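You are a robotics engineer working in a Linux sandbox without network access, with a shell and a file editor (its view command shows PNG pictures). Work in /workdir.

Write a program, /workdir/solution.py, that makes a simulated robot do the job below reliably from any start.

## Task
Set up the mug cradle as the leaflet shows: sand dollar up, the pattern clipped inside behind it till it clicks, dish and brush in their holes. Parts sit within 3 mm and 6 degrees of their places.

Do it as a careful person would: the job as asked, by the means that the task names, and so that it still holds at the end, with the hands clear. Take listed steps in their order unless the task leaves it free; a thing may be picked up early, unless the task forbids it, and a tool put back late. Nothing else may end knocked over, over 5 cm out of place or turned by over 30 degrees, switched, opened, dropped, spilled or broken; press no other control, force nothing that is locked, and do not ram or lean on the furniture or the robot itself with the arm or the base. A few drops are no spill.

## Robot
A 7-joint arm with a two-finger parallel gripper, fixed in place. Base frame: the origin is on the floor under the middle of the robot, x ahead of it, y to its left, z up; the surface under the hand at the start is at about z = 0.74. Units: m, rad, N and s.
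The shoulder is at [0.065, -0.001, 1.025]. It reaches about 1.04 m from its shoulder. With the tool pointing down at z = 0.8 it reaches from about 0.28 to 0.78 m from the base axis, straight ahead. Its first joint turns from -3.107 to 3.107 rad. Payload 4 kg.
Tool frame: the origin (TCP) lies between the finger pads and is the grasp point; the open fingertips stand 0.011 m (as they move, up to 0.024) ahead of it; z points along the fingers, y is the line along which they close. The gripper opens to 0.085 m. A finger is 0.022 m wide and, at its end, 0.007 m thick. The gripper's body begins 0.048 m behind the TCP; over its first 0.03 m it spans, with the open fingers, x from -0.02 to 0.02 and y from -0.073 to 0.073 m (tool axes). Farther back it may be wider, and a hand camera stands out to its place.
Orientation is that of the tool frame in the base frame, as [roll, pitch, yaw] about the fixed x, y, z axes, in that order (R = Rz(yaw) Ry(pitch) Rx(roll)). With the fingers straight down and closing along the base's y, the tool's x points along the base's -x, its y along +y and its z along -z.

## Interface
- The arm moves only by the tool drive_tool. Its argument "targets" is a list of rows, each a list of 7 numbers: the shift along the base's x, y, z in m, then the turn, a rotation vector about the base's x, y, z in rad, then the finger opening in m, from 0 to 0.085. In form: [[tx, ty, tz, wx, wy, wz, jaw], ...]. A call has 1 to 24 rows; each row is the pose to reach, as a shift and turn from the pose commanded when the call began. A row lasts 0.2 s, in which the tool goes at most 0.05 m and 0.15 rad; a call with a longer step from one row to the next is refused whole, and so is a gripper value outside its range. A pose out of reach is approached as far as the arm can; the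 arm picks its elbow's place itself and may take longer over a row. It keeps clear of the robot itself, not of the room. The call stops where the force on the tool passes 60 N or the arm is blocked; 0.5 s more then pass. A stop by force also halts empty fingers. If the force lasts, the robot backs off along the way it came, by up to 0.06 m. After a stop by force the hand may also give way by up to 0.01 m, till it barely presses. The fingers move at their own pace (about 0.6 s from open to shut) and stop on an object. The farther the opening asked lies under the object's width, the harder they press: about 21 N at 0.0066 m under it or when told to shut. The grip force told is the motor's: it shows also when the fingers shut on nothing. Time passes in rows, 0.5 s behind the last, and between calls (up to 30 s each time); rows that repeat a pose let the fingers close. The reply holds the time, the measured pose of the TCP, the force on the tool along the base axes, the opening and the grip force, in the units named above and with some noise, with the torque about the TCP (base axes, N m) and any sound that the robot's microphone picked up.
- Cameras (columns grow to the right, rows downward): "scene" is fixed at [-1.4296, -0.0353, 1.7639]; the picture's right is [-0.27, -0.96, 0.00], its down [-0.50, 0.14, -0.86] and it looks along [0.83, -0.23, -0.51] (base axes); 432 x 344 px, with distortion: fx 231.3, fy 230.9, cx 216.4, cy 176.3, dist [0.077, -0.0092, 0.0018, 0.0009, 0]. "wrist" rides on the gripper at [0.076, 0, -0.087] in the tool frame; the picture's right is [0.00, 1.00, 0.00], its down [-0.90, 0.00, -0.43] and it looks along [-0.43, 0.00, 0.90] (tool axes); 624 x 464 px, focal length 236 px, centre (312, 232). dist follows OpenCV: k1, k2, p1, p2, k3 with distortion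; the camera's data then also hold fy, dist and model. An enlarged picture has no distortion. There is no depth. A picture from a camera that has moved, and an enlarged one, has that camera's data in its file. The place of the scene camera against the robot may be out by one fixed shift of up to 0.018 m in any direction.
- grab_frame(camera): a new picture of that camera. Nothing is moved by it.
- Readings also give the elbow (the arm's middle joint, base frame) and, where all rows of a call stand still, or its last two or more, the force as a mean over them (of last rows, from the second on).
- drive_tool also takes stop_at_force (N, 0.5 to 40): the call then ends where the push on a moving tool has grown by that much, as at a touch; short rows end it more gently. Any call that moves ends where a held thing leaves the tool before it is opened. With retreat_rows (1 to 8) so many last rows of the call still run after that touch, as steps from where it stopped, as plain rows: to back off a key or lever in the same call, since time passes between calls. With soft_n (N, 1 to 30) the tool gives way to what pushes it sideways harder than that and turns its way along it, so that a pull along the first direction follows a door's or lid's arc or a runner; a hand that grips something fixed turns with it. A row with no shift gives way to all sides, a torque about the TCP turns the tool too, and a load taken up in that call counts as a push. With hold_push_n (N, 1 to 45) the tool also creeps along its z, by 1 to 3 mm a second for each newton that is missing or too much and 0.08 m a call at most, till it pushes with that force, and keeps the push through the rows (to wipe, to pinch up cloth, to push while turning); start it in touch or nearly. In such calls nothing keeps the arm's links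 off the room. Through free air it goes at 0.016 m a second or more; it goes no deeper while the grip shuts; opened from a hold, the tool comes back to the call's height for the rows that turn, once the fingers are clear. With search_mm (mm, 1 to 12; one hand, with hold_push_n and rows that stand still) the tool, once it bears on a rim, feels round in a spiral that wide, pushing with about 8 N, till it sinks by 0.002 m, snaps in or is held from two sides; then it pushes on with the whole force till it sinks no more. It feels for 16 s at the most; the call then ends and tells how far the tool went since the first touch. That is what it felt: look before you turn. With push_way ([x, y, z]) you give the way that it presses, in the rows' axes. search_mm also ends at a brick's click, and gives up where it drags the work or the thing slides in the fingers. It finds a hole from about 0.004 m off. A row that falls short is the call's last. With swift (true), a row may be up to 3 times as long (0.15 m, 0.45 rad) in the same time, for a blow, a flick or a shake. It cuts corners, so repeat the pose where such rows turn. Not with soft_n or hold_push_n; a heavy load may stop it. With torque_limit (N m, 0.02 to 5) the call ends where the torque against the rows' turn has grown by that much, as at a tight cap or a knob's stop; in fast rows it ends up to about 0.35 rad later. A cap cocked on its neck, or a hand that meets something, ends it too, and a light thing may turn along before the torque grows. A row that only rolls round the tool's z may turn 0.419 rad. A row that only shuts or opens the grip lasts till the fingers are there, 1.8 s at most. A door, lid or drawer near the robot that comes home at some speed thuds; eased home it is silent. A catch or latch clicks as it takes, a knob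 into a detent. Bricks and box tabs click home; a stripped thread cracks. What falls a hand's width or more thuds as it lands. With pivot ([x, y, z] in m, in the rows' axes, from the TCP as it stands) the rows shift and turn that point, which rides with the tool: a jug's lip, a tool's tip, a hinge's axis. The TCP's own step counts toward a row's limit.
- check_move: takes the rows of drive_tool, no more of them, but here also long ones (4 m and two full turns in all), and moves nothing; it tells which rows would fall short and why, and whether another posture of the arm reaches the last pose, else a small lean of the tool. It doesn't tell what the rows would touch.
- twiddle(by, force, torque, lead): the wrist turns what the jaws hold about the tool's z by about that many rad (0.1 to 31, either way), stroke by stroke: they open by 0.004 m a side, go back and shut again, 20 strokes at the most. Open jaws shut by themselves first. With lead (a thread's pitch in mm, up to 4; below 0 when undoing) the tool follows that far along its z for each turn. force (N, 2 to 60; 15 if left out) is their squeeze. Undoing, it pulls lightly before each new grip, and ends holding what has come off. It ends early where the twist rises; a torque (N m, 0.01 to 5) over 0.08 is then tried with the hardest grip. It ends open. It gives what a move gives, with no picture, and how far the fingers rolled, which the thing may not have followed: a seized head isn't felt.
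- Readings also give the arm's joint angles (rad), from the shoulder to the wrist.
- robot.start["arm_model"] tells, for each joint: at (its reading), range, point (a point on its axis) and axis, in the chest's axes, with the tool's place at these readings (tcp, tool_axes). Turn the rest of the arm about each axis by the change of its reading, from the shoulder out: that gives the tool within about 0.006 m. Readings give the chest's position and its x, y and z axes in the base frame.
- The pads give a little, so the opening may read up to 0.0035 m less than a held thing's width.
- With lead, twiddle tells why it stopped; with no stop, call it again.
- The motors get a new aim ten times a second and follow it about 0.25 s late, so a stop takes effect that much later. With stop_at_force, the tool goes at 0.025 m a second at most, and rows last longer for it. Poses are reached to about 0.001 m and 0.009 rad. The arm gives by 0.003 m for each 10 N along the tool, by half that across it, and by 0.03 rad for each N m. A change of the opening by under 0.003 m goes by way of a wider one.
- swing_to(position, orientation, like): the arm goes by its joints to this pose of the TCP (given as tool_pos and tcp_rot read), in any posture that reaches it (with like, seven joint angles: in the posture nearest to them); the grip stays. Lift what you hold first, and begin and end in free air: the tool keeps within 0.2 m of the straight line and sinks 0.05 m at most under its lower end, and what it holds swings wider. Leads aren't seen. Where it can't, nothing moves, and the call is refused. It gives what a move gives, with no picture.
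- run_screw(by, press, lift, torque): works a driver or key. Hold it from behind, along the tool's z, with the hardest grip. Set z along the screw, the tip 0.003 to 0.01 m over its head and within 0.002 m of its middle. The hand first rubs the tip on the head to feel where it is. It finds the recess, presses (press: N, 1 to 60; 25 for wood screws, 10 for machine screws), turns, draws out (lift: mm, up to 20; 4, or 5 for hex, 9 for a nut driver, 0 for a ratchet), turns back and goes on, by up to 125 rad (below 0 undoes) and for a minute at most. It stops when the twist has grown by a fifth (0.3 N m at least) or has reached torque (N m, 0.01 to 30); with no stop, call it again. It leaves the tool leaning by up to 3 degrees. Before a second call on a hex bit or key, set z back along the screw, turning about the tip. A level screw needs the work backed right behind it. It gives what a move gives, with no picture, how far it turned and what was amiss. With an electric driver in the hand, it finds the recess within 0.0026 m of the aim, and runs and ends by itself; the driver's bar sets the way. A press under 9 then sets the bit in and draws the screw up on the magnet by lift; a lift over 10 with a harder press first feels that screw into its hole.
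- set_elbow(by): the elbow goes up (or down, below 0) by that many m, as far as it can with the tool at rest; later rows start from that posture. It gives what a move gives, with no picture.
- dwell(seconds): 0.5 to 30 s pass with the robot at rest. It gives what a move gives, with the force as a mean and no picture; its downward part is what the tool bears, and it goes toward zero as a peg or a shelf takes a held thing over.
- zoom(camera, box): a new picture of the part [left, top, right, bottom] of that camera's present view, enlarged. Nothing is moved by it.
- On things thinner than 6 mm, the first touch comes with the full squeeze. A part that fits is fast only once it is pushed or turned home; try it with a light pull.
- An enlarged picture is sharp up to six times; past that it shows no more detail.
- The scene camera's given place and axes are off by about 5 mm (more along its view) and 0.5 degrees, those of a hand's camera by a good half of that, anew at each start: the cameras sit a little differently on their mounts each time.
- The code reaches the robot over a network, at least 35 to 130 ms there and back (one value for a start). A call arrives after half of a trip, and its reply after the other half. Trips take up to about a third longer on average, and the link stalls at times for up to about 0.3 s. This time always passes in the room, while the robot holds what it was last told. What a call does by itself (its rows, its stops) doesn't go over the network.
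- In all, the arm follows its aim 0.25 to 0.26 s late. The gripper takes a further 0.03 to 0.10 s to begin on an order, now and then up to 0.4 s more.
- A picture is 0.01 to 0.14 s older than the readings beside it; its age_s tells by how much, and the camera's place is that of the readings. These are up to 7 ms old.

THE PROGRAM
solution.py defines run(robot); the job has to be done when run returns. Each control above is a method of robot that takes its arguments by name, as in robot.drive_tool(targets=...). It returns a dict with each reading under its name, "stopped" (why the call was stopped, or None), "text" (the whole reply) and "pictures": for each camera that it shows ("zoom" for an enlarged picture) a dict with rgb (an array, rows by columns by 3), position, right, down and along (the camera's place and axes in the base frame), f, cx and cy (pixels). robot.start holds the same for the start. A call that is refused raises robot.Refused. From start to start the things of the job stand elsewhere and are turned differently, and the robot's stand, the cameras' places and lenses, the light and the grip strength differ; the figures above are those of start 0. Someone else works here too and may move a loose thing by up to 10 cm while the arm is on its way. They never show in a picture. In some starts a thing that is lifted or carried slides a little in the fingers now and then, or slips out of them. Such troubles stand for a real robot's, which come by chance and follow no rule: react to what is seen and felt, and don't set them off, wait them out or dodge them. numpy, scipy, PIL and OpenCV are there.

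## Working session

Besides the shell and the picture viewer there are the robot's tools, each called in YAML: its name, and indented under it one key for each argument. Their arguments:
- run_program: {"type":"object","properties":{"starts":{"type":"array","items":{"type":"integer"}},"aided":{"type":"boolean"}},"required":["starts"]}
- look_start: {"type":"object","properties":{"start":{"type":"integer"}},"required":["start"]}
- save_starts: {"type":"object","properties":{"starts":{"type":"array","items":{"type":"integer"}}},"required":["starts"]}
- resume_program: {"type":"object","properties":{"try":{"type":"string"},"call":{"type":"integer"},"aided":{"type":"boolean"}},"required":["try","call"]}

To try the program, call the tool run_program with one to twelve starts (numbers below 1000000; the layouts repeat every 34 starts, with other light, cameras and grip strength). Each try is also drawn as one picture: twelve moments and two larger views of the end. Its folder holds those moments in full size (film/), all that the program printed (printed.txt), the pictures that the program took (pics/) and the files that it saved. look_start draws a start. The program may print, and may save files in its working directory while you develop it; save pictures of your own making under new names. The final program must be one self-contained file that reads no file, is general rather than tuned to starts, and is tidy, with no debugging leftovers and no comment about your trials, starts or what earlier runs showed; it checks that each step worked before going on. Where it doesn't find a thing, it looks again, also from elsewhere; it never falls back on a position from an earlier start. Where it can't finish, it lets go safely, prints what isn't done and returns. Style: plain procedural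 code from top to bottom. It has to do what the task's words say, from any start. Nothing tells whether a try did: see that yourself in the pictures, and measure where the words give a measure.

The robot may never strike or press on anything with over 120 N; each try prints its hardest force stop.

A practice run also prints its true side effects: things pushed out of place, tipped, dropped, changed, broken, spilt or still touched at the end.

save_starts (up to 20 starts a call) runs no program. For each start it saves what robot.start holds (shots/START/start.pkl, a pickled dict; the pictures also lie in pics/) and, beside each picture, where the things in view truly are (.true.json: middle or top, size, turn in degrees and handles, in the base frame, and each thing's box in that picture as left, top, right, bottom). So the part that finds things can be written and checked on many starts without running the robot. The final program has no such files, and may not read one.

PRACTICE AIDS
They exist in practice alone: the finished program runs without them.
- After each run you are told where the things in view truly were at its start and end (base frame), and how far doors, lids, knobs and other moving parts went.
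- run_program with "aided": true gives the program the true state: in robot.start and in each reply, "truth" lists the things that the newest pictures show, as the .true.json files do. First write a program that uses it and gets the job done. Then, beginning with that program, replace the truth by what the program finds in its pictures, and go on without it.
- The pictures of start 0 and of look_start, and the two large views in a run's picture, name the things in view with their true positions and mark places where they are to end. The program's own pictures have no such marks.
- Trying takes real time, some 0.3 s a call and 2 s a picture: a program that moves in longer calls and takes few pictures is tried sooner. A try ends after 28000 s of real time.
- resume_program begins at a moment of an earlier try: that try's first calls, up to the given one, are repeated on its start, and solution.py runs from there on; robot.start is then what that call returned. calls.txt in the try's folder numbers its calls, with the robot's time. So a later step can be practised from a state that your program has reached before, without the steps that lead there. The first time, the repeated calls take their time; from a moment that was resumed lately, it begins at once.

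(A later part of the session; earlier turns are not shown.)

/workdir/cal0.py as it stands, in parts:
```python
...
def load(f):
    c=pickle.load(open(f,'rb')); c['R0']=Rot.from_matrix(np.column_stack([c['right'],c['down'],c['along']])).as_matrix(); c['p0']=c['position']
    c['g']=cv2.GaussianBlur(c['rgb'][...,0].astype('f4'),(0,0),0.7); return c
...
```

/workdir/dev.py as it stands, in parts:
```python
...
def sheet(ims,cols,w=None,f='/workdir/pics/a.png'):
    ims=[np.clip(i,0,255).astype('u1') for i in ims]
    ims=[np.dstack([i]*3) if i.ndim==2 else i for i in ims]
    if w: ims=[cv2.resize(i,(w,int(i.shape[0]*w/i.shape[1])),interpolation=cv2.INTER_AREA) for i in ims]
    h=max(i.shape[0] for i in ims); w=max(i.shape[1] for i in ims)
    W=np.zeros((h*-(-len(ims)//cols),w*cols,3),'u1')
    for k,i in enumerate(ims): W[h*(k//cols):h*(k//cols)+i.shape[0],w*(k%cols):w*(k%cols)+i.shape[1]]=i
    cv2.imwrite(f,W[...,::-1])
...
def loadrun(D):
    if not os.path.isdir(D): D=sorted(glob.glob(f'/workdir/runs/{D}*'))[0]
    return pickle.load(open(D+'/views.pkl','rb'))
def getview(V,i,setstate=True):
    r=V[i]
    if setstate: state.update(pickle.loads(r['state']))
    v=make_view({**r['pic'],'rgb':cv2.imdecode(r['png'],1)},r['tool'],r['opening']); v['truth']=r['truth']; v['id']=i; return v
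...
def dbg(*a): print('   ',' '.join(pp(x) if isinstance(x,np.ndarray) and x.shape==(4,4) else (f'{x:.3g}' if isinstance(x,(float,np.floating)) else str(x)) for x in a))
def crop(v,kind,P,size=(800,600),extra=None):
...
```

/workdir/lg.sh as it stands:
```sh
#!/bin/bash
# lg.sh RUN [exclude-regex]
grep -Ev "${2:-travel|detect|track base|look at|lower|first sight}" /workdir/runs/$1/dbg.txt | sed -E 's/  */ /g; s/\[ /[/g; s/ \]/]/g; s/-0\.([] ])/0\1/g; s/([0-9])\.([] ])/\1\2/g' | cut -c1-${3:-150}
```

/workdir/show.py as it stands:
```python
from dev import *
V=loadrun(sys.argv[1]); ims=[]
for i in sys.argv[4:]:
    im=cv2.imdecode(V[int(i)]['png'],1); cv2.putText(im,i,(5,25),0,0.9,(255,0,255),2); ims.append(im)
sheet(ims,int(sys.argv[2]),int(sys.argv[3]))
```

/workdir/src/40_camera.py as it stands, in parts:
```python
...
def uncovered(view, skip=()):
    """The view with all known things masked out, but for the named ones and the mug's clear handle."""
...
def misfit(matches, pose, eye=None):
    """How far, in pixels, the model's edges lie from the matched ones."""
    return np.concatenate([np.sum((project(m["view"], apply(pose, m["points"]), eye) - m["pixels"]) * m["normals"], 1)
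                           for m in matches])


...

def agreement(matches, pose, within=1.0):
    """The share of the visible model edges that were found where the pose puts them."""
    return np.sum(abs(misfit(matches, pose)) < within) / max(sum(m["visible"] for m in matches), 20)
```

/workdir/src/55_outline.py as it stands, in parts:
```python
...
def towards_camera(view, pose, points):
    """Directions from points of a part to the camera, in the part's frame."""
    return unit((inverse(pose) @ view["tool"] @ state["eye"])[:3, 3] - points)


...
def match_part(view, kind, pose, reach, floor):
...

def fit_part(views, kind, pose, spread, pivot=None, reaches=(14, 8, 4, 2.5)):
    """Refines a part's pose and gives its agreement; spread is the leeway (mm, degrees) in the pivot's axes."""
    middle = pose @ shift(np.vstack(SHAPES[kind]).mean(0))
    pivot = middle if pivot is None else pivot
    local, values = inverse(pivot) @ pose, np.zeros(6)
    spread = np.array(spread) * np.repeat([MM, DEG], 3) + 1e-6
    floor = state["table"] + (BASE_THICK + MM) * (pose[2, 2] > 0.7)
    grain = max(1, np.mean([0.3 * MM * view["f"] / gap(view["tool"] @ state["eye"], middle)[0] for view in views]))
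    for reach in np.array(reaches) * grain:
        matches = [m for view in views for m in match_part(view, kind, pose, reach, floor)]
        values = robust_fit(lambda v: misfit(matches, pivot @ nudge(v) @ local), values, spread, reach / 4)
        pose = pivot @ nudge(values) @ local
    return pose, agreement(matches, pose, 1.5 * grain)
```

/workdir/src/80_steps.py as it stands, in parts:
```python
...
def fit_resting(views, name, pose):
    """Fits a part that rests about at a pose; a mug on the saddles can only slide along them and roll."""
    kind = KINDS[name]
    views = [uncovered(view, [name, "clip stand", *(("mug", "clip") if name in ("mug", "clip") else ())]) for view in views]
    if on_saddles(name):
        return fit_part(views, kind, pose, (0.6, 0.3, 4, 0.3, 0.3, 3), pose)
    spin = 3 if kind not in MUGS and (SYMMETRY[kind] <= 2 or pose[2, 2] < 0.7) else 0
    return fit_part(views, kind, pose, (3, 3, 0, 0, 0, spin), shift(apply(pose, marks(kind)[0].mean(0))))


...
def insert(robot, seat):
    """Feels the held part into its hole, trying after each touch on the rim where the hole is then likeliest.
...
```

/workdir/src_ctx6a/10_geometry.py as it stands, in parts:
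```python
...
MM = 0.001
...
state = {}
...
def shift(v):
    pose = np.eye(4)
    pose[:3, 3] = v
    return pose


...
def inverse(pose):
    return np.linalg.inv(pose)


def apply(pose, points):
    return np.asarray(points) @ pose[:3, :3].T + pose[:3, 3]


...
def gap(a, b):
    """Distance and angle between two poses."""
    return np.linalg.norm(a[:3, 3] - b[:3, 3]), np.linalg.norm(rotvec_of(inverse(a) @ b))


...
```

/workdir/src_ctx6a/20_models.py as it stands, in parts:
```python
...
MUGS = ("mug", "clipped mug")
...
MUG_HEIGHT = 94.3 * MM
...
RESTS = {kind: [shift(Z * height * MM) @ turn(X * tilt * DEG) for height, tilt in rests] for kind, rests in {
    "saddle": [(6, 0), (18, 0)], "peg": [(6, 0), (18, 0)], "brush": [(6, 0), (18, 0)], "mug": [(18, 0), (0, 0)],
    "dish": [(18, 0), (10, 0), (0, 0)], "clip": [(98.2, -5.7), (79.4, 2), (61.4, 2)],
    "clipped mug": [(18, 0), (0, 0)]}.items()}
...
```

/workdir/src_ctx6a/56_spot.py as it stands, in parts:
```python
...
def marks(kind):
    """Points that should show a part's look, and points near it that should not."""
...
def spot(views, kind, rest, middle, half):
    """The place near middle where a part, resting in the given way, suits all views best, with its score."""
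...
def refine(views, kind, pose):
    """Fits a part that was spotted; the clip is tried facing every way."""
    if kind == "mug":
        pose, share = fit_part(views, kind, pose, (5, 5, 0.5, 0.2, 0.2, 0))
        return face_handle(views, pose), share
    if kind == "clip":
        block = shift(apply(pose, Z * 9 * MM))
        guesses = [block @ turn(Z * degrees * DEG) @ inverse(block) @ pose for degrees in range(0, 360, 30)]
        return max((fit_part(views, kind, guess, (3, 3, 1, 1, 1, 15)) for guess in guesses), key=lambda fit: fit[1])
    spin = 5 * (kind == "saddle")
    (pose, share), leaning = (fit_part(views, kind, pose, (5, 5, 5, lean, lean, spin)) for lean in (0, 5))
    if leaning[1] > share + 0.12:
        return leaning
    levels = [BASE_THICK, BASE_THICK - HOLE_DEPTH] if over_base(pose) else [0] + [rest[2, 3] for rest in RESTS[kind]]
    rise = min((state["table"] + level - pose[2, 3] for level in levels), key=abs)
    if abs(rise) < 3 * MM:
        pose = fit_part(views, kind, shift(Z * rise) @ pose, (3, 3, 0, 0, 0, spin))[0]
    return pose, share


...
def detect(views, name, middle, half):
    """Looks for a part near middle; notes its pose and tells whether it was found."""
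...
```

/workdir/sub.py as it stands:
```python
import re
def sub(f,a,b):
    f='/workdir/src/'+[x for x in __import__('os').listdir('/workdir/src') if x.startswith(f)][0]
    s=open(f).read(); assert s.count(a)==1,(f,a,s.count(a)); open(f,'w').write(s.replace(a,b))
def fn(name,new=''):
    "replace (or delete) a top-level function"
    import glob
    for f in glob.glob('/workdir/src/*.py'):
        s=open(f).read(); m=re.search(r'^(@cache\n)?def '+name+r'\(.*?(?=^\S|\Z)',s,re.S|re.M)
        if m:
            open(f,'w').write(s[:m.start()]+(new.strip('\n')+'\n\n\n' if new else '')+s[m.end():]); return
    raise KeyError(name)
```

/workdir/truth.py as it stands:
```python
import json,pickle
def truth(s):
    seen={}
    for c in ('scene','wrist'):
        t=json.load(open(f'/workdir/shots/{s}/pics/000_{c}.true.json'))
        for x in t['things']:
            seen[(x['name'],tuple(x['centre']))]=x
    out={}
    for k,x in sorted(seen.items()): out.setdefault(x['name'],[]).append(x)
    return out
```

View /workdir/runs/045_start122/film.png

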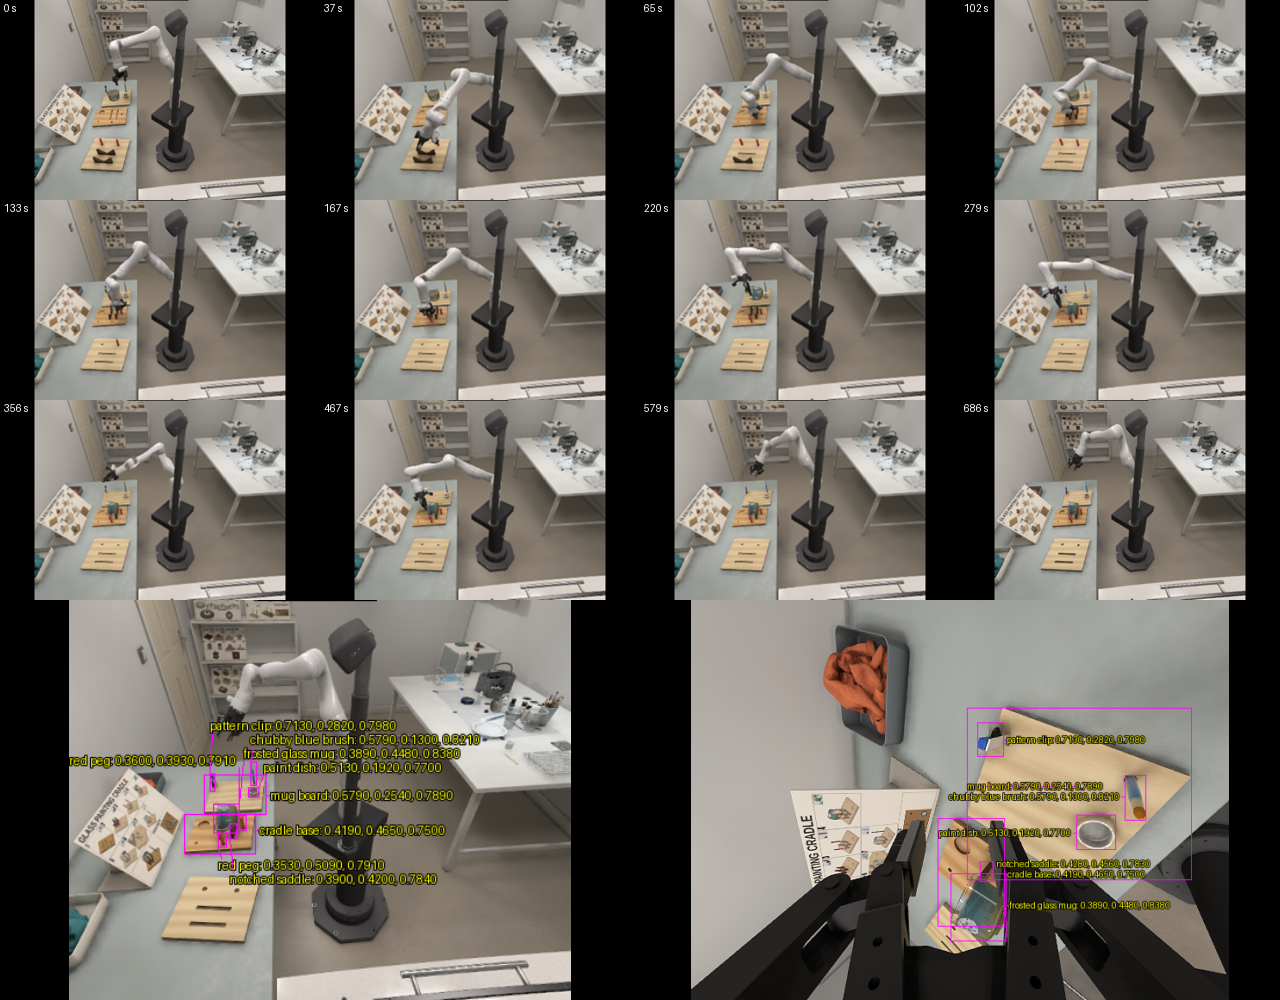

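```bash
cd /workdir && python3 show.py 045_start122 4 400 33 39 43 62 65 67 69 71 83 84 85 88; sed -n 183,226p runs/045_start122/log.txt | sed -E 's/q\[[^]]*\]//; s/\{.stop_at_force.: [0-9]\}/S/; s/\[.mean force.*\] //' | cut -c1-150 | awk '{$NF=substr($NF,1,30); print}'; cat > t.py <<'E'
from dev import *
V=loadrun('045_start122'); last=None
for i,v in enumerate(V):
    for x in v['truth'] or []:
        if x['name']=='mug board' and x['centre']!=last: last=x['centre']; print(i,v['call'],last)
E
python3 t.py
```

```text
183 drive 23 t356.3 p[0.7068, 0.2734, 0.9305] F[0.6, 0.4, 0.7] M[0.01, -0.01, -0.04] o0.0402 g0.0 take/come_over/travel/drive
184 set_e 0 {'by': 0.3} t361.7 p[0.7066, 0.2734, 0.9303] F[0.1, -0.3, 0.3] M[-0.02, -0.01, 0.03] o0.0402 g0.1 ['out of reach, approached as far as t
185 zoom 0 {'camera': 'wrist', 'box': [226, 267, 389, 389]} fetch/take/look_at_part/snap
186 drive 5 t363.4 p[0.7065, 0.273, 0.8904] F[-0.3, -0.4, -0.5] M[0.02, 0.01, 0.0] o0.0402 g0.0 take/close_in/arrive/drive
187 drive 6 S t365.2 p[0.7038, 0.2722, 0.8607] F[0.3, -0.1, 0.6] M[0.01, 0.02, 0.03] o0.0402 g0.0 close_in/feel/move/drive
188 zoom 0 {'camera': 'wrist', 'box': [191, 204, 424, 378]} take/close_in/look_at_part/sna
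189 drive 1 t366.1 p[0.7042, 0.2727, 0.862] F[0.2, -0.6, -0.1] M[-0.02, 0.06, 0.02] o0.0402 g0.0 take/close_in/move/drive
190 drive 2 t367.3 p[0.7042, 0.2726, 0.862] F[-1.3, -0.1, 0.5] M[0.02, -0.02, -0.04] o0.0159 g27.9 take/close_in/set_jaw/drive
191 drive 9 t369.8 p[0.7043, 0.2726, 0.9326] F[0.1, -0.2, 1.1] M[0.0, 0.01, 0.01] o0.0159 g27.1 deliver/carry/lift/drive
192 swing 0 t372.9 p[0.7813, 0.2862, 0.8819] F[-0.7, 0.9, 0.2] M[0.02, 0.01, -0.01] o0.0159 g28.4 carry/come_over/travel/swing
193 swing 0 t376.0 p[0.6892, 0.4144, 0.8902] F[0.0, 0.5, -0.6] M[-0.01, -0.01, 0.01] o0.0159 g28.1 carry/come_over/travel/swing
194 swing 0 t378.4 p[0.5046, 0.528, 0.9266] F[-0.2, 0.0, 0.3] M[0.0, 0.03, -0.01] o0.0159 g28.3 carry/come_over/travel/swing
195 zoom 0 {'camera': 'wrist', 'box': [157, 145, 448, 362]} install/deliver/carry/snap
196 zoom 0 {'camera': 'wrist', 'box': [170, 188, 444, 392]} deliver/hang_clip/look_in_hand
197 zoom 0 {'camera': 'wrist', 'box': [140, 247, 432, 464]} hang_clip/look_at_mug/look_at_
198 drive 9 t381.6 p[0.5056, 0.5275, 0.9974] F[0.2, -0.1, 1.2] M[0.01, 0.0, -0.01] o0.0159 g27.8 deliver/carry/lift/drive
199 drive 7 t383.6 p[0.5056, 0.5285, 0.9266] F[-0.1, 0.6, 0.8] M[0.01, 0.02, -0.05] o0.0159 g27.5 carry/come_over/travel/drive
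200 zoom 0 {'camera': 'wrist', 'box': [157, 148, 449, 364]} install/deliver/carry/snap
201 zoom 0 {'camera': 'wrist', 'box': [171, 188, 445, 392]} deliver/hang_clip/look_in_hand
202 zoom 0 {'camera': 'wrist', 'box': [139, 245, 433, 464]} hang_clip/look_at_mug/look_at_
203 drive 8 t386.4 p[0.5045, 0.5289, 0.9954] F[-0.1, -0.2, -0.2] M[-0.04, 0.0, 0.0] o0.0159 g28.0 attempt/put_back/lift/drive
204 drive 24 t392.0 p[0.7041, 0.2741, 0.9723] F[0.0, -0.7, -1.2] M[0.04, -0.02, -0.02] o0.0159 g27.9 put_back/come_over/travel/driv
205 drive 4 t393.4 p[0.705, 0.2733, 0.9422] F[-0.5, 0.1, 0.3] M[0.03, 0.01, -0.01] o0.0159 g27.7 put_back/come_over/travel/driv
206 set_e 0 {'by': 0.3} t398.7 p[0.7049, 0.2734, 0.9426] F[0.0, -0.3, 0.3] M[-0.03, 0.03, 0.0] o0.0159 g28.4 ['out of reach, approached as far as th
207 zoom 0 {'camera': 'wrist', 'box': [170, 188, 445, 393]} put_back/hover/look_in_hand/sn
208 drive 4 t400.4 p[0.7102, 0.2789, 0.936] F[1.0, 0.5, 0.2] M[0.02, 0.0, 0.02] o0.0159 g27.5 put_back/hover/arrive/drive
209 zoom 0 {'camera': 'wrist', 'box': [170, 188, 444, 392]} put_back/hover/look_in_hand/sn
210 drive 10 t403.4 p[0.7087, 0.2769, 0.8803] F[-0.8, 0.5, 0.5] M[0.0, 0.0, -0.04] o0.0159 g27.5 put_back/hover/arrive/drive
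211 zoom 0 {'camera': 'wrist', 'box': [175, 193, 439, 389]} put_back/hover/look_in_hand/sn
212 zoom 0 {'camera': 'wrist', 'box': [170, 187, 444, 391]} set_down/hover/look_in_hand/sn
213 drive 4 t405.5 p[0.7053, 0.2735, 0.881] F[0.1, 0.4, -0.2] M[0.02, -0.04, 0.02] o0.0159 g28.0 set_down/hover/arrive/drive
214 zoom 0 {'camera': 'wrist', 'box': [173, 178, 441, 378]} set_down/hover/look_in_hand/sn
215 drive 4 t407.3 p[0.704, 0.2728, 0.8741] F[-0.1, 0.0, 0.1] M[0.02, -0.05, 0.01] o0.0159 g27.6 set_down/hover/arrive/drive
216 zoom 0 {'camera': 'wrist', 'box': [170, 188, 444, 391]} set_down/hover/look_in_hand/sn
217 drive 3 t408.9 p[0.7057, 0.2727, 0.8701] F[-0.4, 0.1, 0.7] M[0.02, -0.04, 0.01] o0.0159 g27.7 put_back/set_down/lower/drive
218 drive 1 S t409.6 p[0.7035, 0.2724, 0.8688] F[-0.3, 0.9, 0.4] M[0.02, 0.03, 0.0] o0.0159 g27.7 lower/feel/move/drive
219 drive 7 S t411.6 p[0.7044, 0.2722, 0.8576] F[-0.6, 0.4, 0.9] M[0.0, 0.04, 0.0] o0.0159 g28.1 lower/feel/move/drive
220 drive 2 t412.8 p[0.7043, 0.2724, 0.8576] F[-0.2, -0.5, -0.1] M[0.0, -0.02, -0.03] o0.0361 g0.0 put_back/release/set_jaw/drive
221 drive 9 t415.2 p[0.7066, 0.2744, 0.9275] F[0.7, 0.8, 0.6] M[-0.01, -0.01, 0.0] o0.0361 g0.0 put_back/release/back_off/driv
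222 drive 2 t416.4 p[0.7066, 0.2742, 0.9275] F[-1.1, 1.0, -1.0] M[-0.04, 0.0, 0.0] o0.0246 g0.1 install/find/set_jaw/drive
223 drive 14 t419.8 p[0.3976, 0.18, 1.0042] F[0.5, -0.2, 0.6] M[-0.03, 0.01, -0.01] o0.0246 g0.0 look_round/look_from/travel/dr
224 zoom 0 {'camera': 'wrist', 'box': [136, 35, 499, 305]} install/find/look_round/snap
225 swing 0 t423.6 p[0.6206, 0.2673, 1.0869] F[-0.9, 0.4, 0.9] M[-0.01, 0.02, -0.01] o0.0246 g0.1 look_round/look_from/travel/sw
226 swing 0 t427.3 p[0.6256, 0.2963, 1.0795] F[-0.3, 0.3, 0.0] M[-0.01, -0.02, 0.01] o0.0246 g0.0 look_round/look_from/travel/sw
0 1 [0.585, 0.26, 0.789]
70 214 [0.579, 0.254, 0.789]
```

View /workdir/pics/a.png

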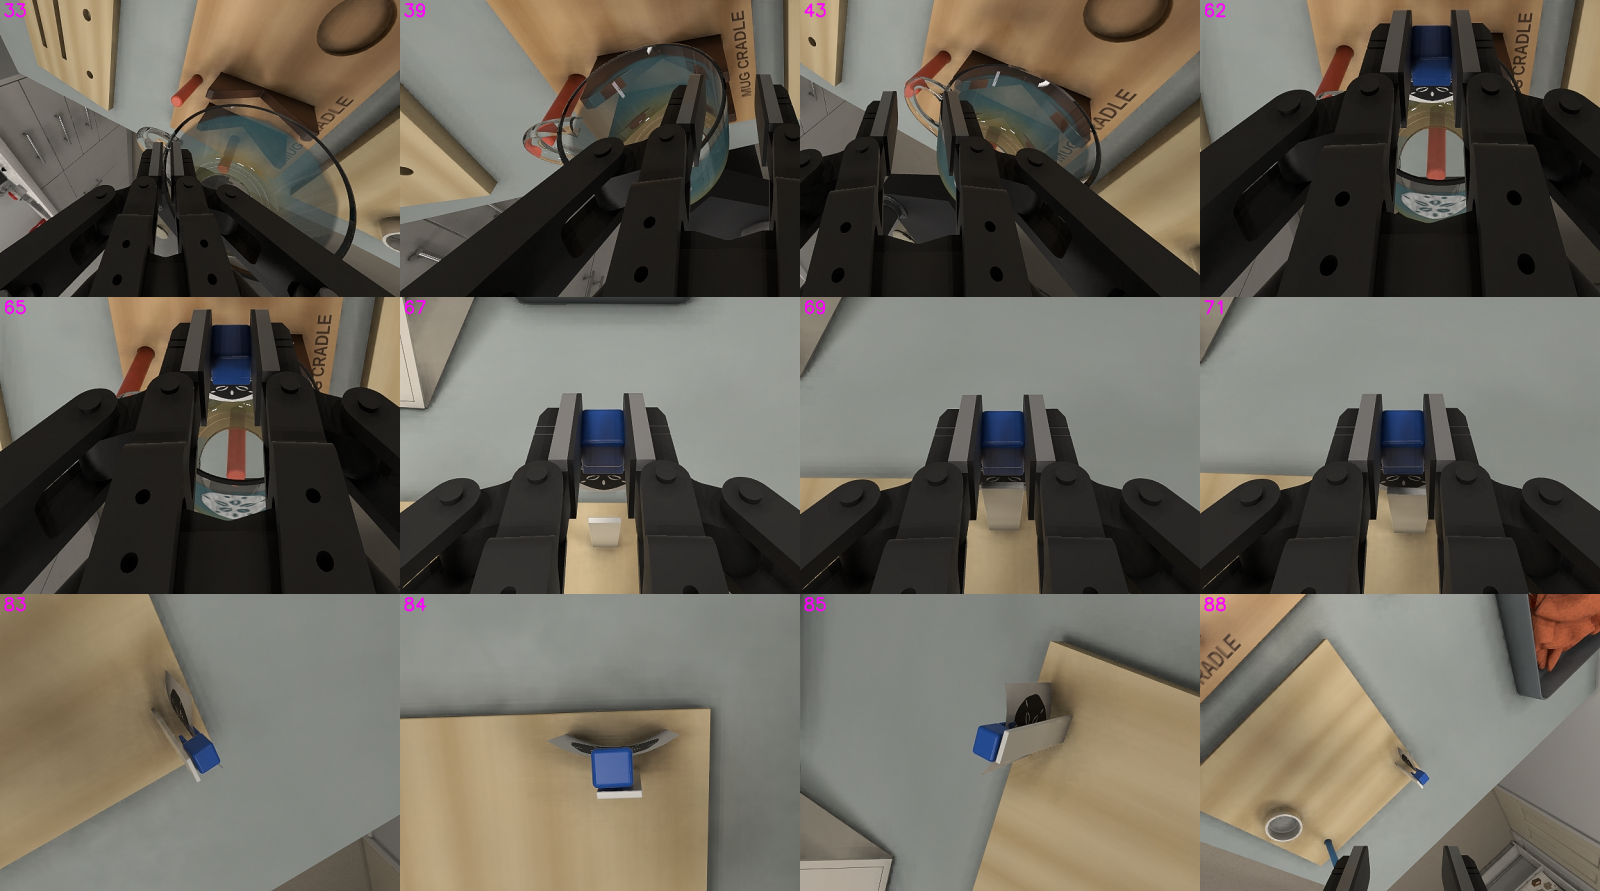

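```bash
cd /workdir && cat > t.py <<'E'
from dev import *
V=loadrun('045_start122')
for i in (39,43,62,65):
    v=getview(V,i); P=state['seen']['mug']
    u=uncovered(v,['mug','clip','clip stand'])
    f,s=fit_resting([v],'mug',P)
    print(i,s,[(m['visible'],len(m['points'])) for m in match_part(u,'mug',f,3,0)],[(m['visible'],len(m['points'])) for m in match_part(v,'mug',f,3,0)])
for ids in ((83,84,85),(89,90,91)):
    vs=[getview(V,i) for i in ids]; P=state['seen']['clip']; dbg(P)
    middle=apply(P,marks('clip')[0].mean(0))
    for rest in RESTS['clip']:
        sc,g=spot(vs,'clip',rest,middle,0.05); dbg(sc,g,*refine(vs,'clip',g))
f,s=fit_part(vs,'clip',P,(3,3,1,3,3,8)); dbg(f,s)
print([[(m['visible'],len(m['points'])) for m in match_part(v,'clip',f,3,0)] for v in vs])
sheet([crop(v,'clip',f,(520,400)) for v in vs],3)
E
python3 t.py; ./lg.sh 045_start126 'travel|track base|tap|first sight' | grep -n -A4 -B6 "dish is not"
```

```text
39 0.25 [(5, 5), (0, 0)] [(79, 59), (0, 0)]
43 0.25 [(5, 5), (0, 0)] [(62, 39), (0, 0)]
62 0.2 [(3, 3), (0, 0)] [(16, 7), (0, 0)]
65 0.15 [(3, 3), (0, 0)] [(17, 7), (0, 0)]
    [713.  281.4 838.1] [ -5.8   0.4 -44.7]
    0.383 [711.9 280.8 838.2] [-5.7  0.   0. ] [712.5 280.4 836.9] [ -4.9   0.1 -53.6] 0.249
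    0.722 [711.9 282.  819.4] [2. 0. 0.] [711.4 280.6 820.8] [  0.7   2.2 -55.5] 0.404
    0.238 [715.9 280.  801.4] [2. 0. 0.] [711.8 280.6 801.4] [  2.5  -0.4 -31.6] 0.286
    [711.6 280.1 820.2] [ -2.    0.6 -41.3]
    0.331 [712.1 281.  838.2] [-5.7  0.   0. ] [712.8 279.  836.6] [ -5.3  -0.3 -33.9] 0.251
    0.722 [712.1 282.3 819.4] [2. 0. 0.] [711.4 280.5 820.5] [  1.    1.9 -55. ] 0.36
    0.237 [714.1 280.3 801.4] [2. 0. 0.] [711.5 281.1 800.9] [  2.2   0.1 -33.9] 0.267
    [711.3 279.8 820.3] [ -4.1   0.2 -45.8] 0.773
[[(211, 201), (99, 97), (54, 53)], [(140, 140), (126, 118), (57, 56)], [(198, 88), (134, 118), (56, 34)]]
102-[c260 v79] inspect front saddle [0 0 0] [0 0.1 -0.3] 0.9242
103-[c260 v79] inspect foot peg [0.1 -0.2 -0.2] [-0.8 -1.1 0] 0.973
104-[c260 v79] inspect handle peg [0.5 -0.3 0.6] [0.2 -0.3 0] 0.6934
105-[c260 v79] inspect clipped mug [-0.1 -0.2 -0.6] [0.2 -0.1 -0.1] 0.9264
106-[c260 v79] PLAN dish False 0.9024 [0 4.3 35.4] [180 15 90] [0.47 0.74 0 1.41 0.26 1.13 0.97] [1.15 0.5 -0.04 1.93 0.44 0.64 1.66]
107-[c262 v80] look at dish [0 0.2 0] [0 0 0] 0.975
108:[c265 v80] TROUBLE the dish is not where it was
109-[c272 v83] detect dish [599.2 148.3 758] [0 0 0] 1
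110-[c272 v83] PLAN dish False 0.8973 [0 4.3 35.4] [180 15 90] [0.41 0.77 -0.01 1.36 0.31 1.06 1.34] [1.15 0.5 -0.04 1.93 0.44 0.64 1.66]
111-[c275 v84] look at dish [0 0.4 0] [0 0 0] 0.9636
112-[c278 v85] look at dish [0.1 0.3 0] [0 0 0] 0.8909
```

View /workdir/pics/a.png

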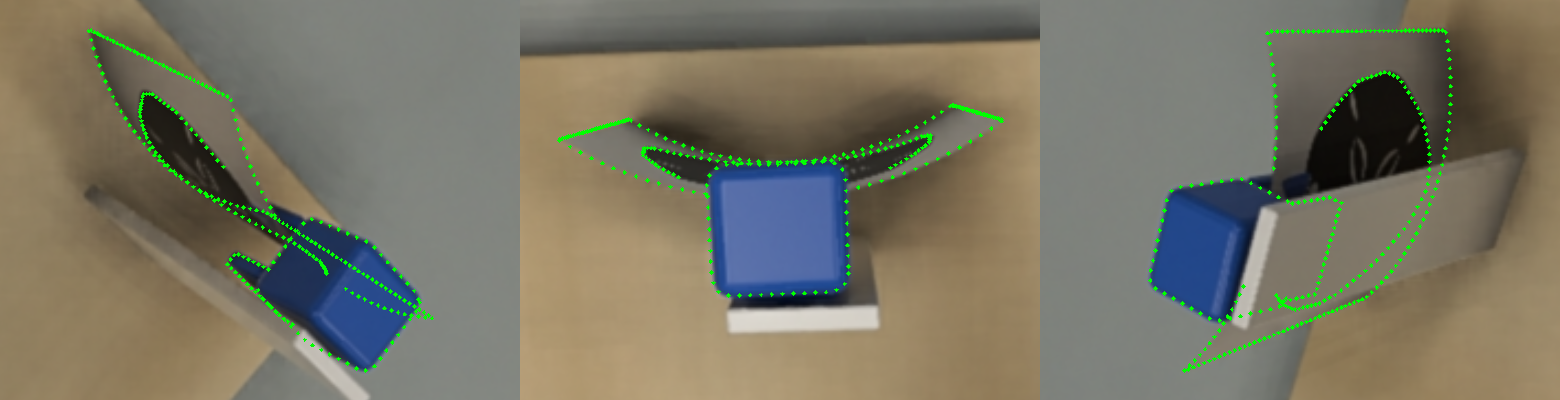

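```bash
cd /workdir && grep -E "detect (dish|brush|clip|mug)" runs/045_start126/dbg.txt | cut -c1-100; sed -n 261,266p runs/045_start126/log.txt | cut -c1-260; cat > t.py <<'E'
from dev import *
for R in sorted(glob.glob('runs/04[0-5]_start1??')):
    V=loadrun(R); last={}
    for i,v in enumerate(V):
        for x in v['truth'] or []:
            if x['name'] in('mug board','cradle parts board','cradle base','leaflet') or (x['name'] in ('paint dish','frosted glass mug','pattern clip','chubby blue brush') and i<14):
                c=np.array(x['centre']); l=last.setdefault(x['name'],c)
                if np.linalg.norm(c-l)>0.004: print(R[5:],x['name'],i,v['call'],l,c)
                last[x['name']]=c
E
python3 t.py
```

```text
[c19 v11] detect mug [610.6 279.6 757.6] [ -0.    0.  112.5] 0.9958
[c19 v11] detect clip [746.7 230.1 837.3] [ -6.5   0.2 -51.2] 0.8235
[c19 v11] detect dish [547.5 165.3 758. ] [-0. -0.  0.] 0.9958
[c26 v14] detect brush [608.5  97.9 746. ] [ 0. -0. -0.] 0.7751
[c149 v43] detect mug [610.9 279.4 757.4] [ -0.2  -0.  113. ] 0.9889
[c182 v55] detect clip [746.5 229.7 837.1] [ -6.3   0.4 -51. ] 0.8522
[c272 v83] detect dish [599.2 148.3 758. ] [-0. -0.  0.] 1
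[c304 v90] detect brush [608.2  98.3 746. ] [ 0.  0. -0.] 0.7556
261 drive 19  t491.0 p[0.5475, 0.1698, 0.8638] F[-0.4, -0.1, -0.1] M[-0.01, -0.01, 0.01] o0.0721 g0.2 q[ 0.4  0.8 -0.2  1.4  0.4  1.2  0.9]  ['mean force: [0.0, 0.12, -0.28]'] take/come_over/travel/drive
262 zoom 0 {'camera': 'wrist', 'box': [225, 133, 405, 267]}  fetch/take/look_at_part/snap
263 drive 5  t492.7 p[0.5477, 0.1703, 0.8233] F[0.0, -0.3, 0.3] M[-0.02, 0.01, -0.02] o0.0721 g0.1 q[ 0.4  0.8 -0.2  1.4  0.4  1.1  0.8]  ['mean force: [-0.23, 0.29, -0.1]'] take/close_in/arrive/drive
264 drive 6 {'stop_at_force': 5} t494.9 p[0.5484, 0.1695, 0.7977] F[-1.3, -0.6, 2.4] M[-0.01, -0.08, 0.01] o0.0721 g0.5 q[ 0.4  0.9 -0.2  1.4  0.4  1.   0.8] stopped in row 6: the force on the tool changed by as much as was asked; the commanded pose now lies o
265 drive 8  t497.1 p[0.5479, 0.1692, 0.8662] F[-1.1, -0.2, 0.1] M[0.0, 0.04, -0.04] o0.0721 g0.0 q[ 0.4  0.8 -0.2  1.4  0.4  1.2  0.9]  ['mean force: [-0.31, 0.1, 0.17]'] fetch/take/back_off/drive
266 drive 2  t498.1 p[0.5478, 0.1693, 0.8659] F[-0.4, 0.4, 0.1] M[0.01, -0.01, 0.0] o0.0721 g0.1 q[ 0.4  0.8 -0.2  1.4  0.4  1.2  0.9]  ['mean force: [0.0, -0.13, 0.09]'] install/find/set_jaw/driveTraceback (most recent call last):
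  File "/workdir/t.py", line 3, in <module>
    V=loadrun(R); last={}
  File "/workdir/dev.py", line 25, in loadrun
    return pickle.load(open(D+'/views.pkl','rb'))
                       ~~~~^^^^^^^^^^^^^^^^^^^^^
FileNotFoundError: [Errno 2] No such file or directory: 'runs/041_start106/views.pkl'
```

```bash
cd /workdir && sed -i "s#runs/04\[0-5\]_start1??#runs/04[4-5]_start1??#" t.py && python3 t.py; python3 - <<'E'
import sys; sys.path.insert(0,'/workdir')
from dev import *
V=loadrun('045_start126')
for i in range(77,86): print(i,V[i]['call'],[x['centre'] for x in V[i]['truth'] if 'dish' in x['name']])
E
python3 show.py 045_start126 4 400 80 81 82 83; df -h /workdir | tail -1
```

```text
044_start117 cradle base 19 147 [0.35 0.38 0.75] [0.36 0.38 0.75]
045_start122 mug board 70 214 [0.58 0.26 0.79] [0.58 0.25 0.79]
77 256 [[0.547, 0.165, 0.77]]
78 258 [[0.547, 0.165, 0.77]]
79 260 [[0.547, 0.165, 0.77]]
80 262 [[0.547, 0.165, 0.77]]
81 268 [[0.599, 0.148, 0.77]]
82 270 [[0.599, 0.148, 0.77]]
83 272 [[0.599, 0.148, 0.77]]
84 275 [[0.599, 0.148, 0.77]]
85 278 [[0.599, 0.148, 0.77]]
/dev/vda        252G  7.3G   74G   9% /
```

View /workdir/pics/a.png

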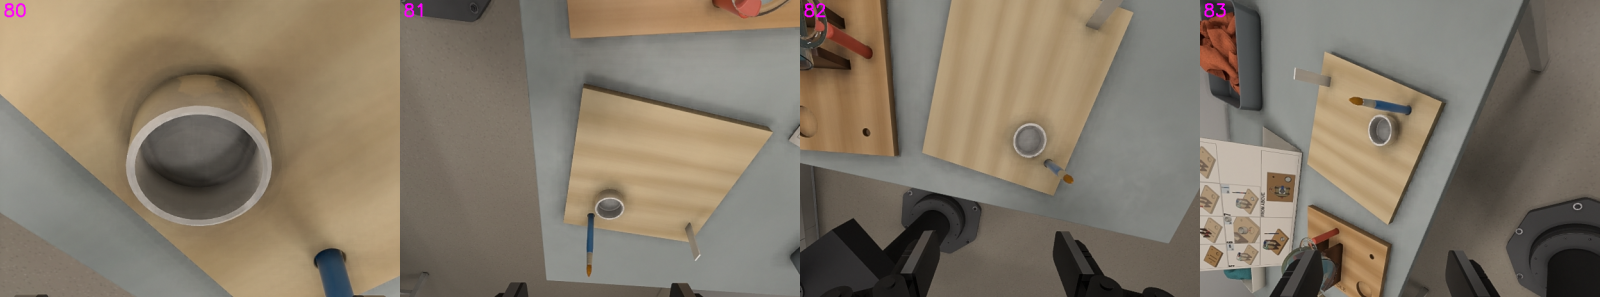

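```bash
cd /workdir && cat > e.py <<'E'
from sub import *
fn('agreement','''
def agreement(matches, pose, within=1.0, trust=0):
    """The share of the visible model edges that were found where the pose puts them; trust counts where few show."""
    visible = sum(m["visible"] for m in matches)
    return (np.sum(abs(misfit(matches, pose)) < within) + trust * max(20 - visible, 0)) / max(visible, 20)
''')
sub('55','reaches=(14, 8, 4, 2.5)):','reaches=(14, 8, 4, 2.5), trust=0):')
sub('55','1.5 * grain)','1.5 * grain, trust)')
sub('80','(0.6, 0.3, 4, 0.3, 0.3, 3), pose)','(0.6, 0.3, 4, 0.3, 0.3, 3), pose, trust=0.5)')
sub('56','''        return max((fit_part(views, kind, guess, (3, 3, 1, 1, 1, 15)) for guess in guesses), key=lambda fit: fit[1])
''','''        pose, _ = max((fit_part(views, kind, guess, (3, 3, 1, 1, 1, 15)) for guess in guesses), key=lambda fit: fit[1])
        return fit_part(views, kind, pose, (3, 3, 1, 3, 1, 8))
''')
sub('20','(79.4, 2), (61.4, 2)]','(79.8, -1), (61.4, 2)]')
E
python3 e.py; cat > t.py <<'E'
from dev import *
V=loadrun('045_start122')
for ids in ((83,84,85),(89,90,91),(55,56,57)):
    vs=[getview(V,i) for i in ids]; P=state['seen']['clip']
    detect(vs,'clip',apply(P,marks('clip')[0].mean(0)),0.05)
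ims=[]
for i in (33,34,35,49,51,78):
    v=getview(V,i); tool=state['tool']; pose=tool@state['grip']
    x=[x for x in v['truth'] if 'glass' in x['name']][0]
    print(i,x['centre'],x['tilt'],x['yaw'])
    for spread in ((3, 1, 3, 2, 4, 2),(3, 1, 3, 2, 10, 2),(3,2,3,5,10,5)):
        fits = [fit_part([v], 'mug', shift(-Z * drop * MM) @ pose, spread, tool) for drop in (0, 6, 12)]
        f,s = max(fits, key=lambda fit: fit[1] - 15 * gap(fit[0], pose)[0])
        dbg(inverse(tool)@f@inverse(state['first grip']),s,apply(f,[20.5e-3,0,47e-3])*1e3,np.degrees(np.arccos(f[2,2])))
        if spread[4]==4 and i in (33,35,51): ims.append(crop(v,'mug',f,(520,400)))
sheet(ims,3)
E
python3 t.py
```

```text
    detect clip [712.8 281.5 838.2] [ -6.3   0.1 -45. ] 0.865
33 [0.395, 0.449, 0.903] 76 -40.0
    [1.5 3.  6.6] [-0.7  4.4 -2.2] 0.449 [389.49 449.34 895.19] 77.9
    [ 3.4 -0.2  0.8] [ 1.   0.  -0.3] 0.242 [388.65 449.75 905.24] 83
    [-0.1  2.3  6.1] [-0.9  5.3 -3.2] 0.471 [389.36 449.01 895.18] 76.6
34 [0.394, 0.447, 0.86] 80 -40.0
    [-0.4  3.   7.8] [-1.4  5.  -3.5] 0.406 [387.63 445.14 851.62] 81
    [ 5.3  5.7 10. ] [-1.2 -3.5 -4.4] 0.587 [392.81 443.64 853.14] 87.9
    [3.7 3.7 9.8] [-0.9 -4.2 -6.4] 0.613 [392.35 443.4  854.12] 87.7
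35 [0.394, 0.449, 0.857] 80 -42.0
    [-1.5  2.9  8.5] [-1.8  5.6 -4.4] 0.426 [387.86 446.68 846.99] 80.1
    [-1.5  2.9  8.2] [-1.9  5.9 -4.3] 0.441 [387.88 446.83 847.05] 79.9
    [-2.1  1.6  8. ] [-2.2  5.7 -5. ] 0.485 [387.7  446.94 847.86] 79.7
49 [0.397, 0.45, 0.842] 77 -46.0
    [1.4 2.4 4.6] [ 1.  -2.  -0.4] 0.778 [391.9  449.   844.62] 81.7
    [ 1.9  0.4 -0.5] [ 0.5 -7.7  1.8] 0.875 [395.59 451.58 843.87] 75.7
    [ 2.   0.1 -0.5] [ 0.6 -7.6  2.1] 0.847 [395.72 451.52 843.82] 75.7
51 [0.393, 0.448, 0.847] 77 -49.0
    [0.8 2.9 2.9] [ 2.4 -4.4  1.8] 0.819 [388.72 445.54 848.67] 82.1
    [0.8 2.9 2.7] [ 2.2 -4.6  1.9] 0.806 [388.8  445.75 848.66] 81.8
    [0.9 2.7 2.8] [ 2.3 -4.5  2. ] 0.833 [388.85 445.7  848.62] 81.9
78 [0.393, 0.448, 0.849] 76 -41.0
    [-1.1  0.1 -0.1] [ 2.  -1.1 -3.8] 0.778 [390.77 446.05 850.91] 80.9
    [-1.1  0.1 -0.2] [ 2.  -1.2 -3.8] 0.778 [390.85 446.13 850.91] 80.7
    [-0.9  0.7 -0.9] [ 3.4 -2.6 -4.9] 0.806 [392.45 446.7  850.52] 78.7
```

View /workdir/pics/a.png

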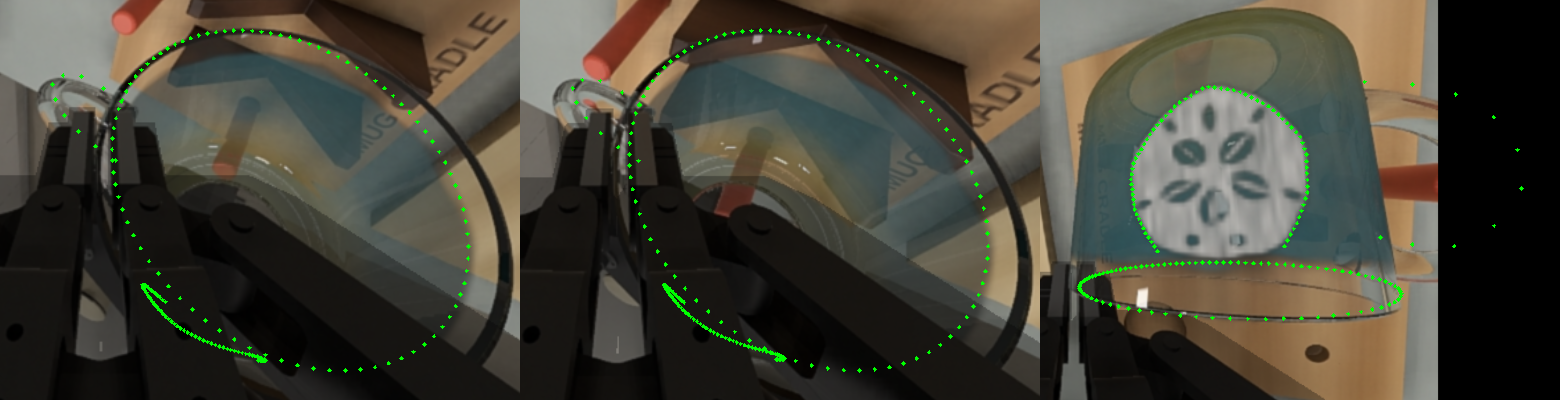

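```bash
cd /workdir && cat > mugcases.py <<'E'
from dev import *
C=[]
for R in sorted(glob.glob('runs/04[3-9]_start1??')+glob.glob('runs/042_start1??')):
    try: V=loadrun(R)
    except Exception: continue
    for i,r in enumerate(V):
        if r['who'][-1]=='look_in_hand' and r['truth']:
            st=pickle.loads(r['state'])
            if st['held'] in MUGS and 'first grip' in st and any('glass' in x['name'] for x in r['truth']): C.append((R[5:8]+R[-3:],i,r))
pickle.dump(C,open('mugcases.pkl','wb')); print(len(C))
E
python3 mugcases.py; cat > mugfit.py <<'E'
from dev import *
C=pickle.load(open('mugcases.pkl','rb'))
def old(v,kind):
    tool=state['tool']; pose=tool@state['grip']
    fits = [fit_part([v], kind, shift(-Z * drop * MM) @ pose, (3, 1, 3, 2, 4, 2), tool) for drop in (0, 6, 12)]
    return max(fits, key=lambda fit: fit[1] - 15 * gap(fit[0], pose)[0])
def ev(fun,show=2.5,sel=None):
    E=[]
    for R,i,r in C:
        if sel and not sel(R,i): continue
        v=getview({i:r},i); kind=state['held']; x=[x for x in v['truth'] if 'glass' in x['name']][0]
        f,s=fun(v,kind)
        if s<=0.4: f=state['tool']@state['grip']
        e=(apply(f,[20.5e-3,0,47.2e-3])-x['centre'])@f[:3,:3]*1e3; t=np.degrees(np.arccos(f[2,2]))-x['tilt']
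        E.append([*e,t,s])
        if np.linalg.norm(e)>show or abs(t)>show: dbg(R,i,kind[0],e,t,s,inverse(state['tool'])@f@inverse(state['first grip']),'cam',towards_camera(v,f,Z*MUG_HEIGHT))
    E=np.array(E); print(fun.__name__,len(E),'mean',E.mean(0),'std',E.std(0),'max',abs(E).max(0))
if __name__=='__main__': ev(old)
E
time python3 mugfit.py | sed -E 's/  */ /g'
```

```text
141
 044111 36 m [ 2.27 -0.07 -1.1 ] -0.119 0.985 [-0.7 1.7 4.4] [1.7 4.5 0.8] cam [-0.47 -0.07 0.88]
 044111 37 m [ 2.24 1.14 -2.45] 0.329 0.912 [0.2 1.4 5.9] [ 2.5 4.1 -0. ] cam [-0.47 -0.06 0.88]
 044118 34 m [ 1.7 2.08 -1.45] 0.314 1 [3.7 2.1 5.7] [ 3.6 -0.5 -1.9] cam [-0.43 -0.04 0.9 ]
 044118 35 m [ 1.39 2.47 -0.73] 0.798 1 [4.9 2.1 6.8] [ 4.7 -0.6 -3.2] cam [-0.43 -0.02 0.9 ]
 044118 58 c [-0.37 2.55 -0.94] 1.13 1 [-0.5 -0. -0.2] [0.3 1. 0.6] cam [-0.01 0.98 -0.2 ]
 044118 59 c [-0.53 2.29 -1.1 ] 1.34 1 [-0.7 -0.1 0.1] [0.5 1.2 0.8] cam [-0.02 0.98 -0.2 ]
 045122 33 m [ 3.96 -6.89 -5.11] 1.88 0.449 [1.5 3. 6.6] [-0.7 4.4 -2.2] cam [0.22 0.54 0.81]
 045122 34 m [ 3.08 -7.37 -6.91] 0.969 0.406 [-0.4 3. 7.8] [-1.4 5. -3.5] cam [0.2 0.52 0.83]
 045122 35 m [ 2.53 -8.82 -7.49] 0.134 0.426 [-1.5 2.9 8.5] [-1.8 5.6 -4.4] cam [0.19 0.51 0.84]
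 045122 49 m [ 2.88 3.28 -3.65] 4.72 0.778 [1.4 2.4 4.6] [ 1. -2. -0.4] cam [-0.01 0.98 -0.2 ]
 045122 50 m [ 1.38 2.58 -4.45] 5.06 0.764 [1.1 2.8 3.7] [ 2.1 -3.6 1.5] cam [-0.05 0.98 -0.18]
 045122 51 m [ 1.17 2.32 -4.32] 5.12 0.819 [0.8 2.9 2.9] [ 2.4 -4.4 1.8] cam [-0.05 0.98 -0.18]
 045122 78 m [ 0.28 2.35 -2.41] 4.86 0.778 [-1.1 0.1 -0.1] [ 2. -1.1 -3.8] cam [-0.06 0.96 -0.26]
 045122 79 m [-0.27 2.38 -1.28] 4.01 0.764 [-0.9 0.3 -0.2] [ 2.9 -1.7 -4.4] cam [-0.07 0.97 -0.25]
 045124 46 m [ 1.62 1.24 -1.46] 0.977 0.971 [0.3 1. 4.5] [1.2 3.1 0.2] cam [-0.5 -0.12 0.86]
 045126 47 m [-1.16 2.62 1.15] 1.02 0.931 [-1.3 0.7 -2.3] [ 0.5 -1.2 0.9] cam [-0.14 0.99 -0.01]
 045126 48 m [-0.85 1.62 2.04] -0.953 0.972 [-1.1 0.9 -3.8] [ 0.9 -3. 0.5] cam [-0.14 0.99 0.01]
 045126 49 m [-1. 1.81 3.19] -1.94 0.986 [-0.9 1.1 -4.4] [ 1. -3.8 0.1] cam [-0.13 0.99 0.02]
 045126 73 c [0.63 2.04 1.87] -1.93 0.931 [ 2. 0. -2.5] [ 0.2 -2.3 0.1] cam [-0.01 1. 0.03]
 045129 37 m [ 0.34 0.27 -0.76] 2.76 0.716 [ 1.1 -1.1 0.2] [ 0. -2.1 -2.3] cam [0.2 0.57 0.8 ]
 045129 38 m [-0.4 0.88 -0.8 ] 3.71 0.821 [ 1.2 -1.2 0.4] [ 0.2 -2.8 -2.4] cam [0.19 0.57 0.8 ]
old 141 mean [ 0.53 0.36 -0.44 0.77 0.92] std [0.8 1.5 1.31 1.16 0.1 ] max [3.96 8.82 7.49 5.12 1. ]
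real	0m7.182s
user	0m7.244s
sys	0m0.144s
```

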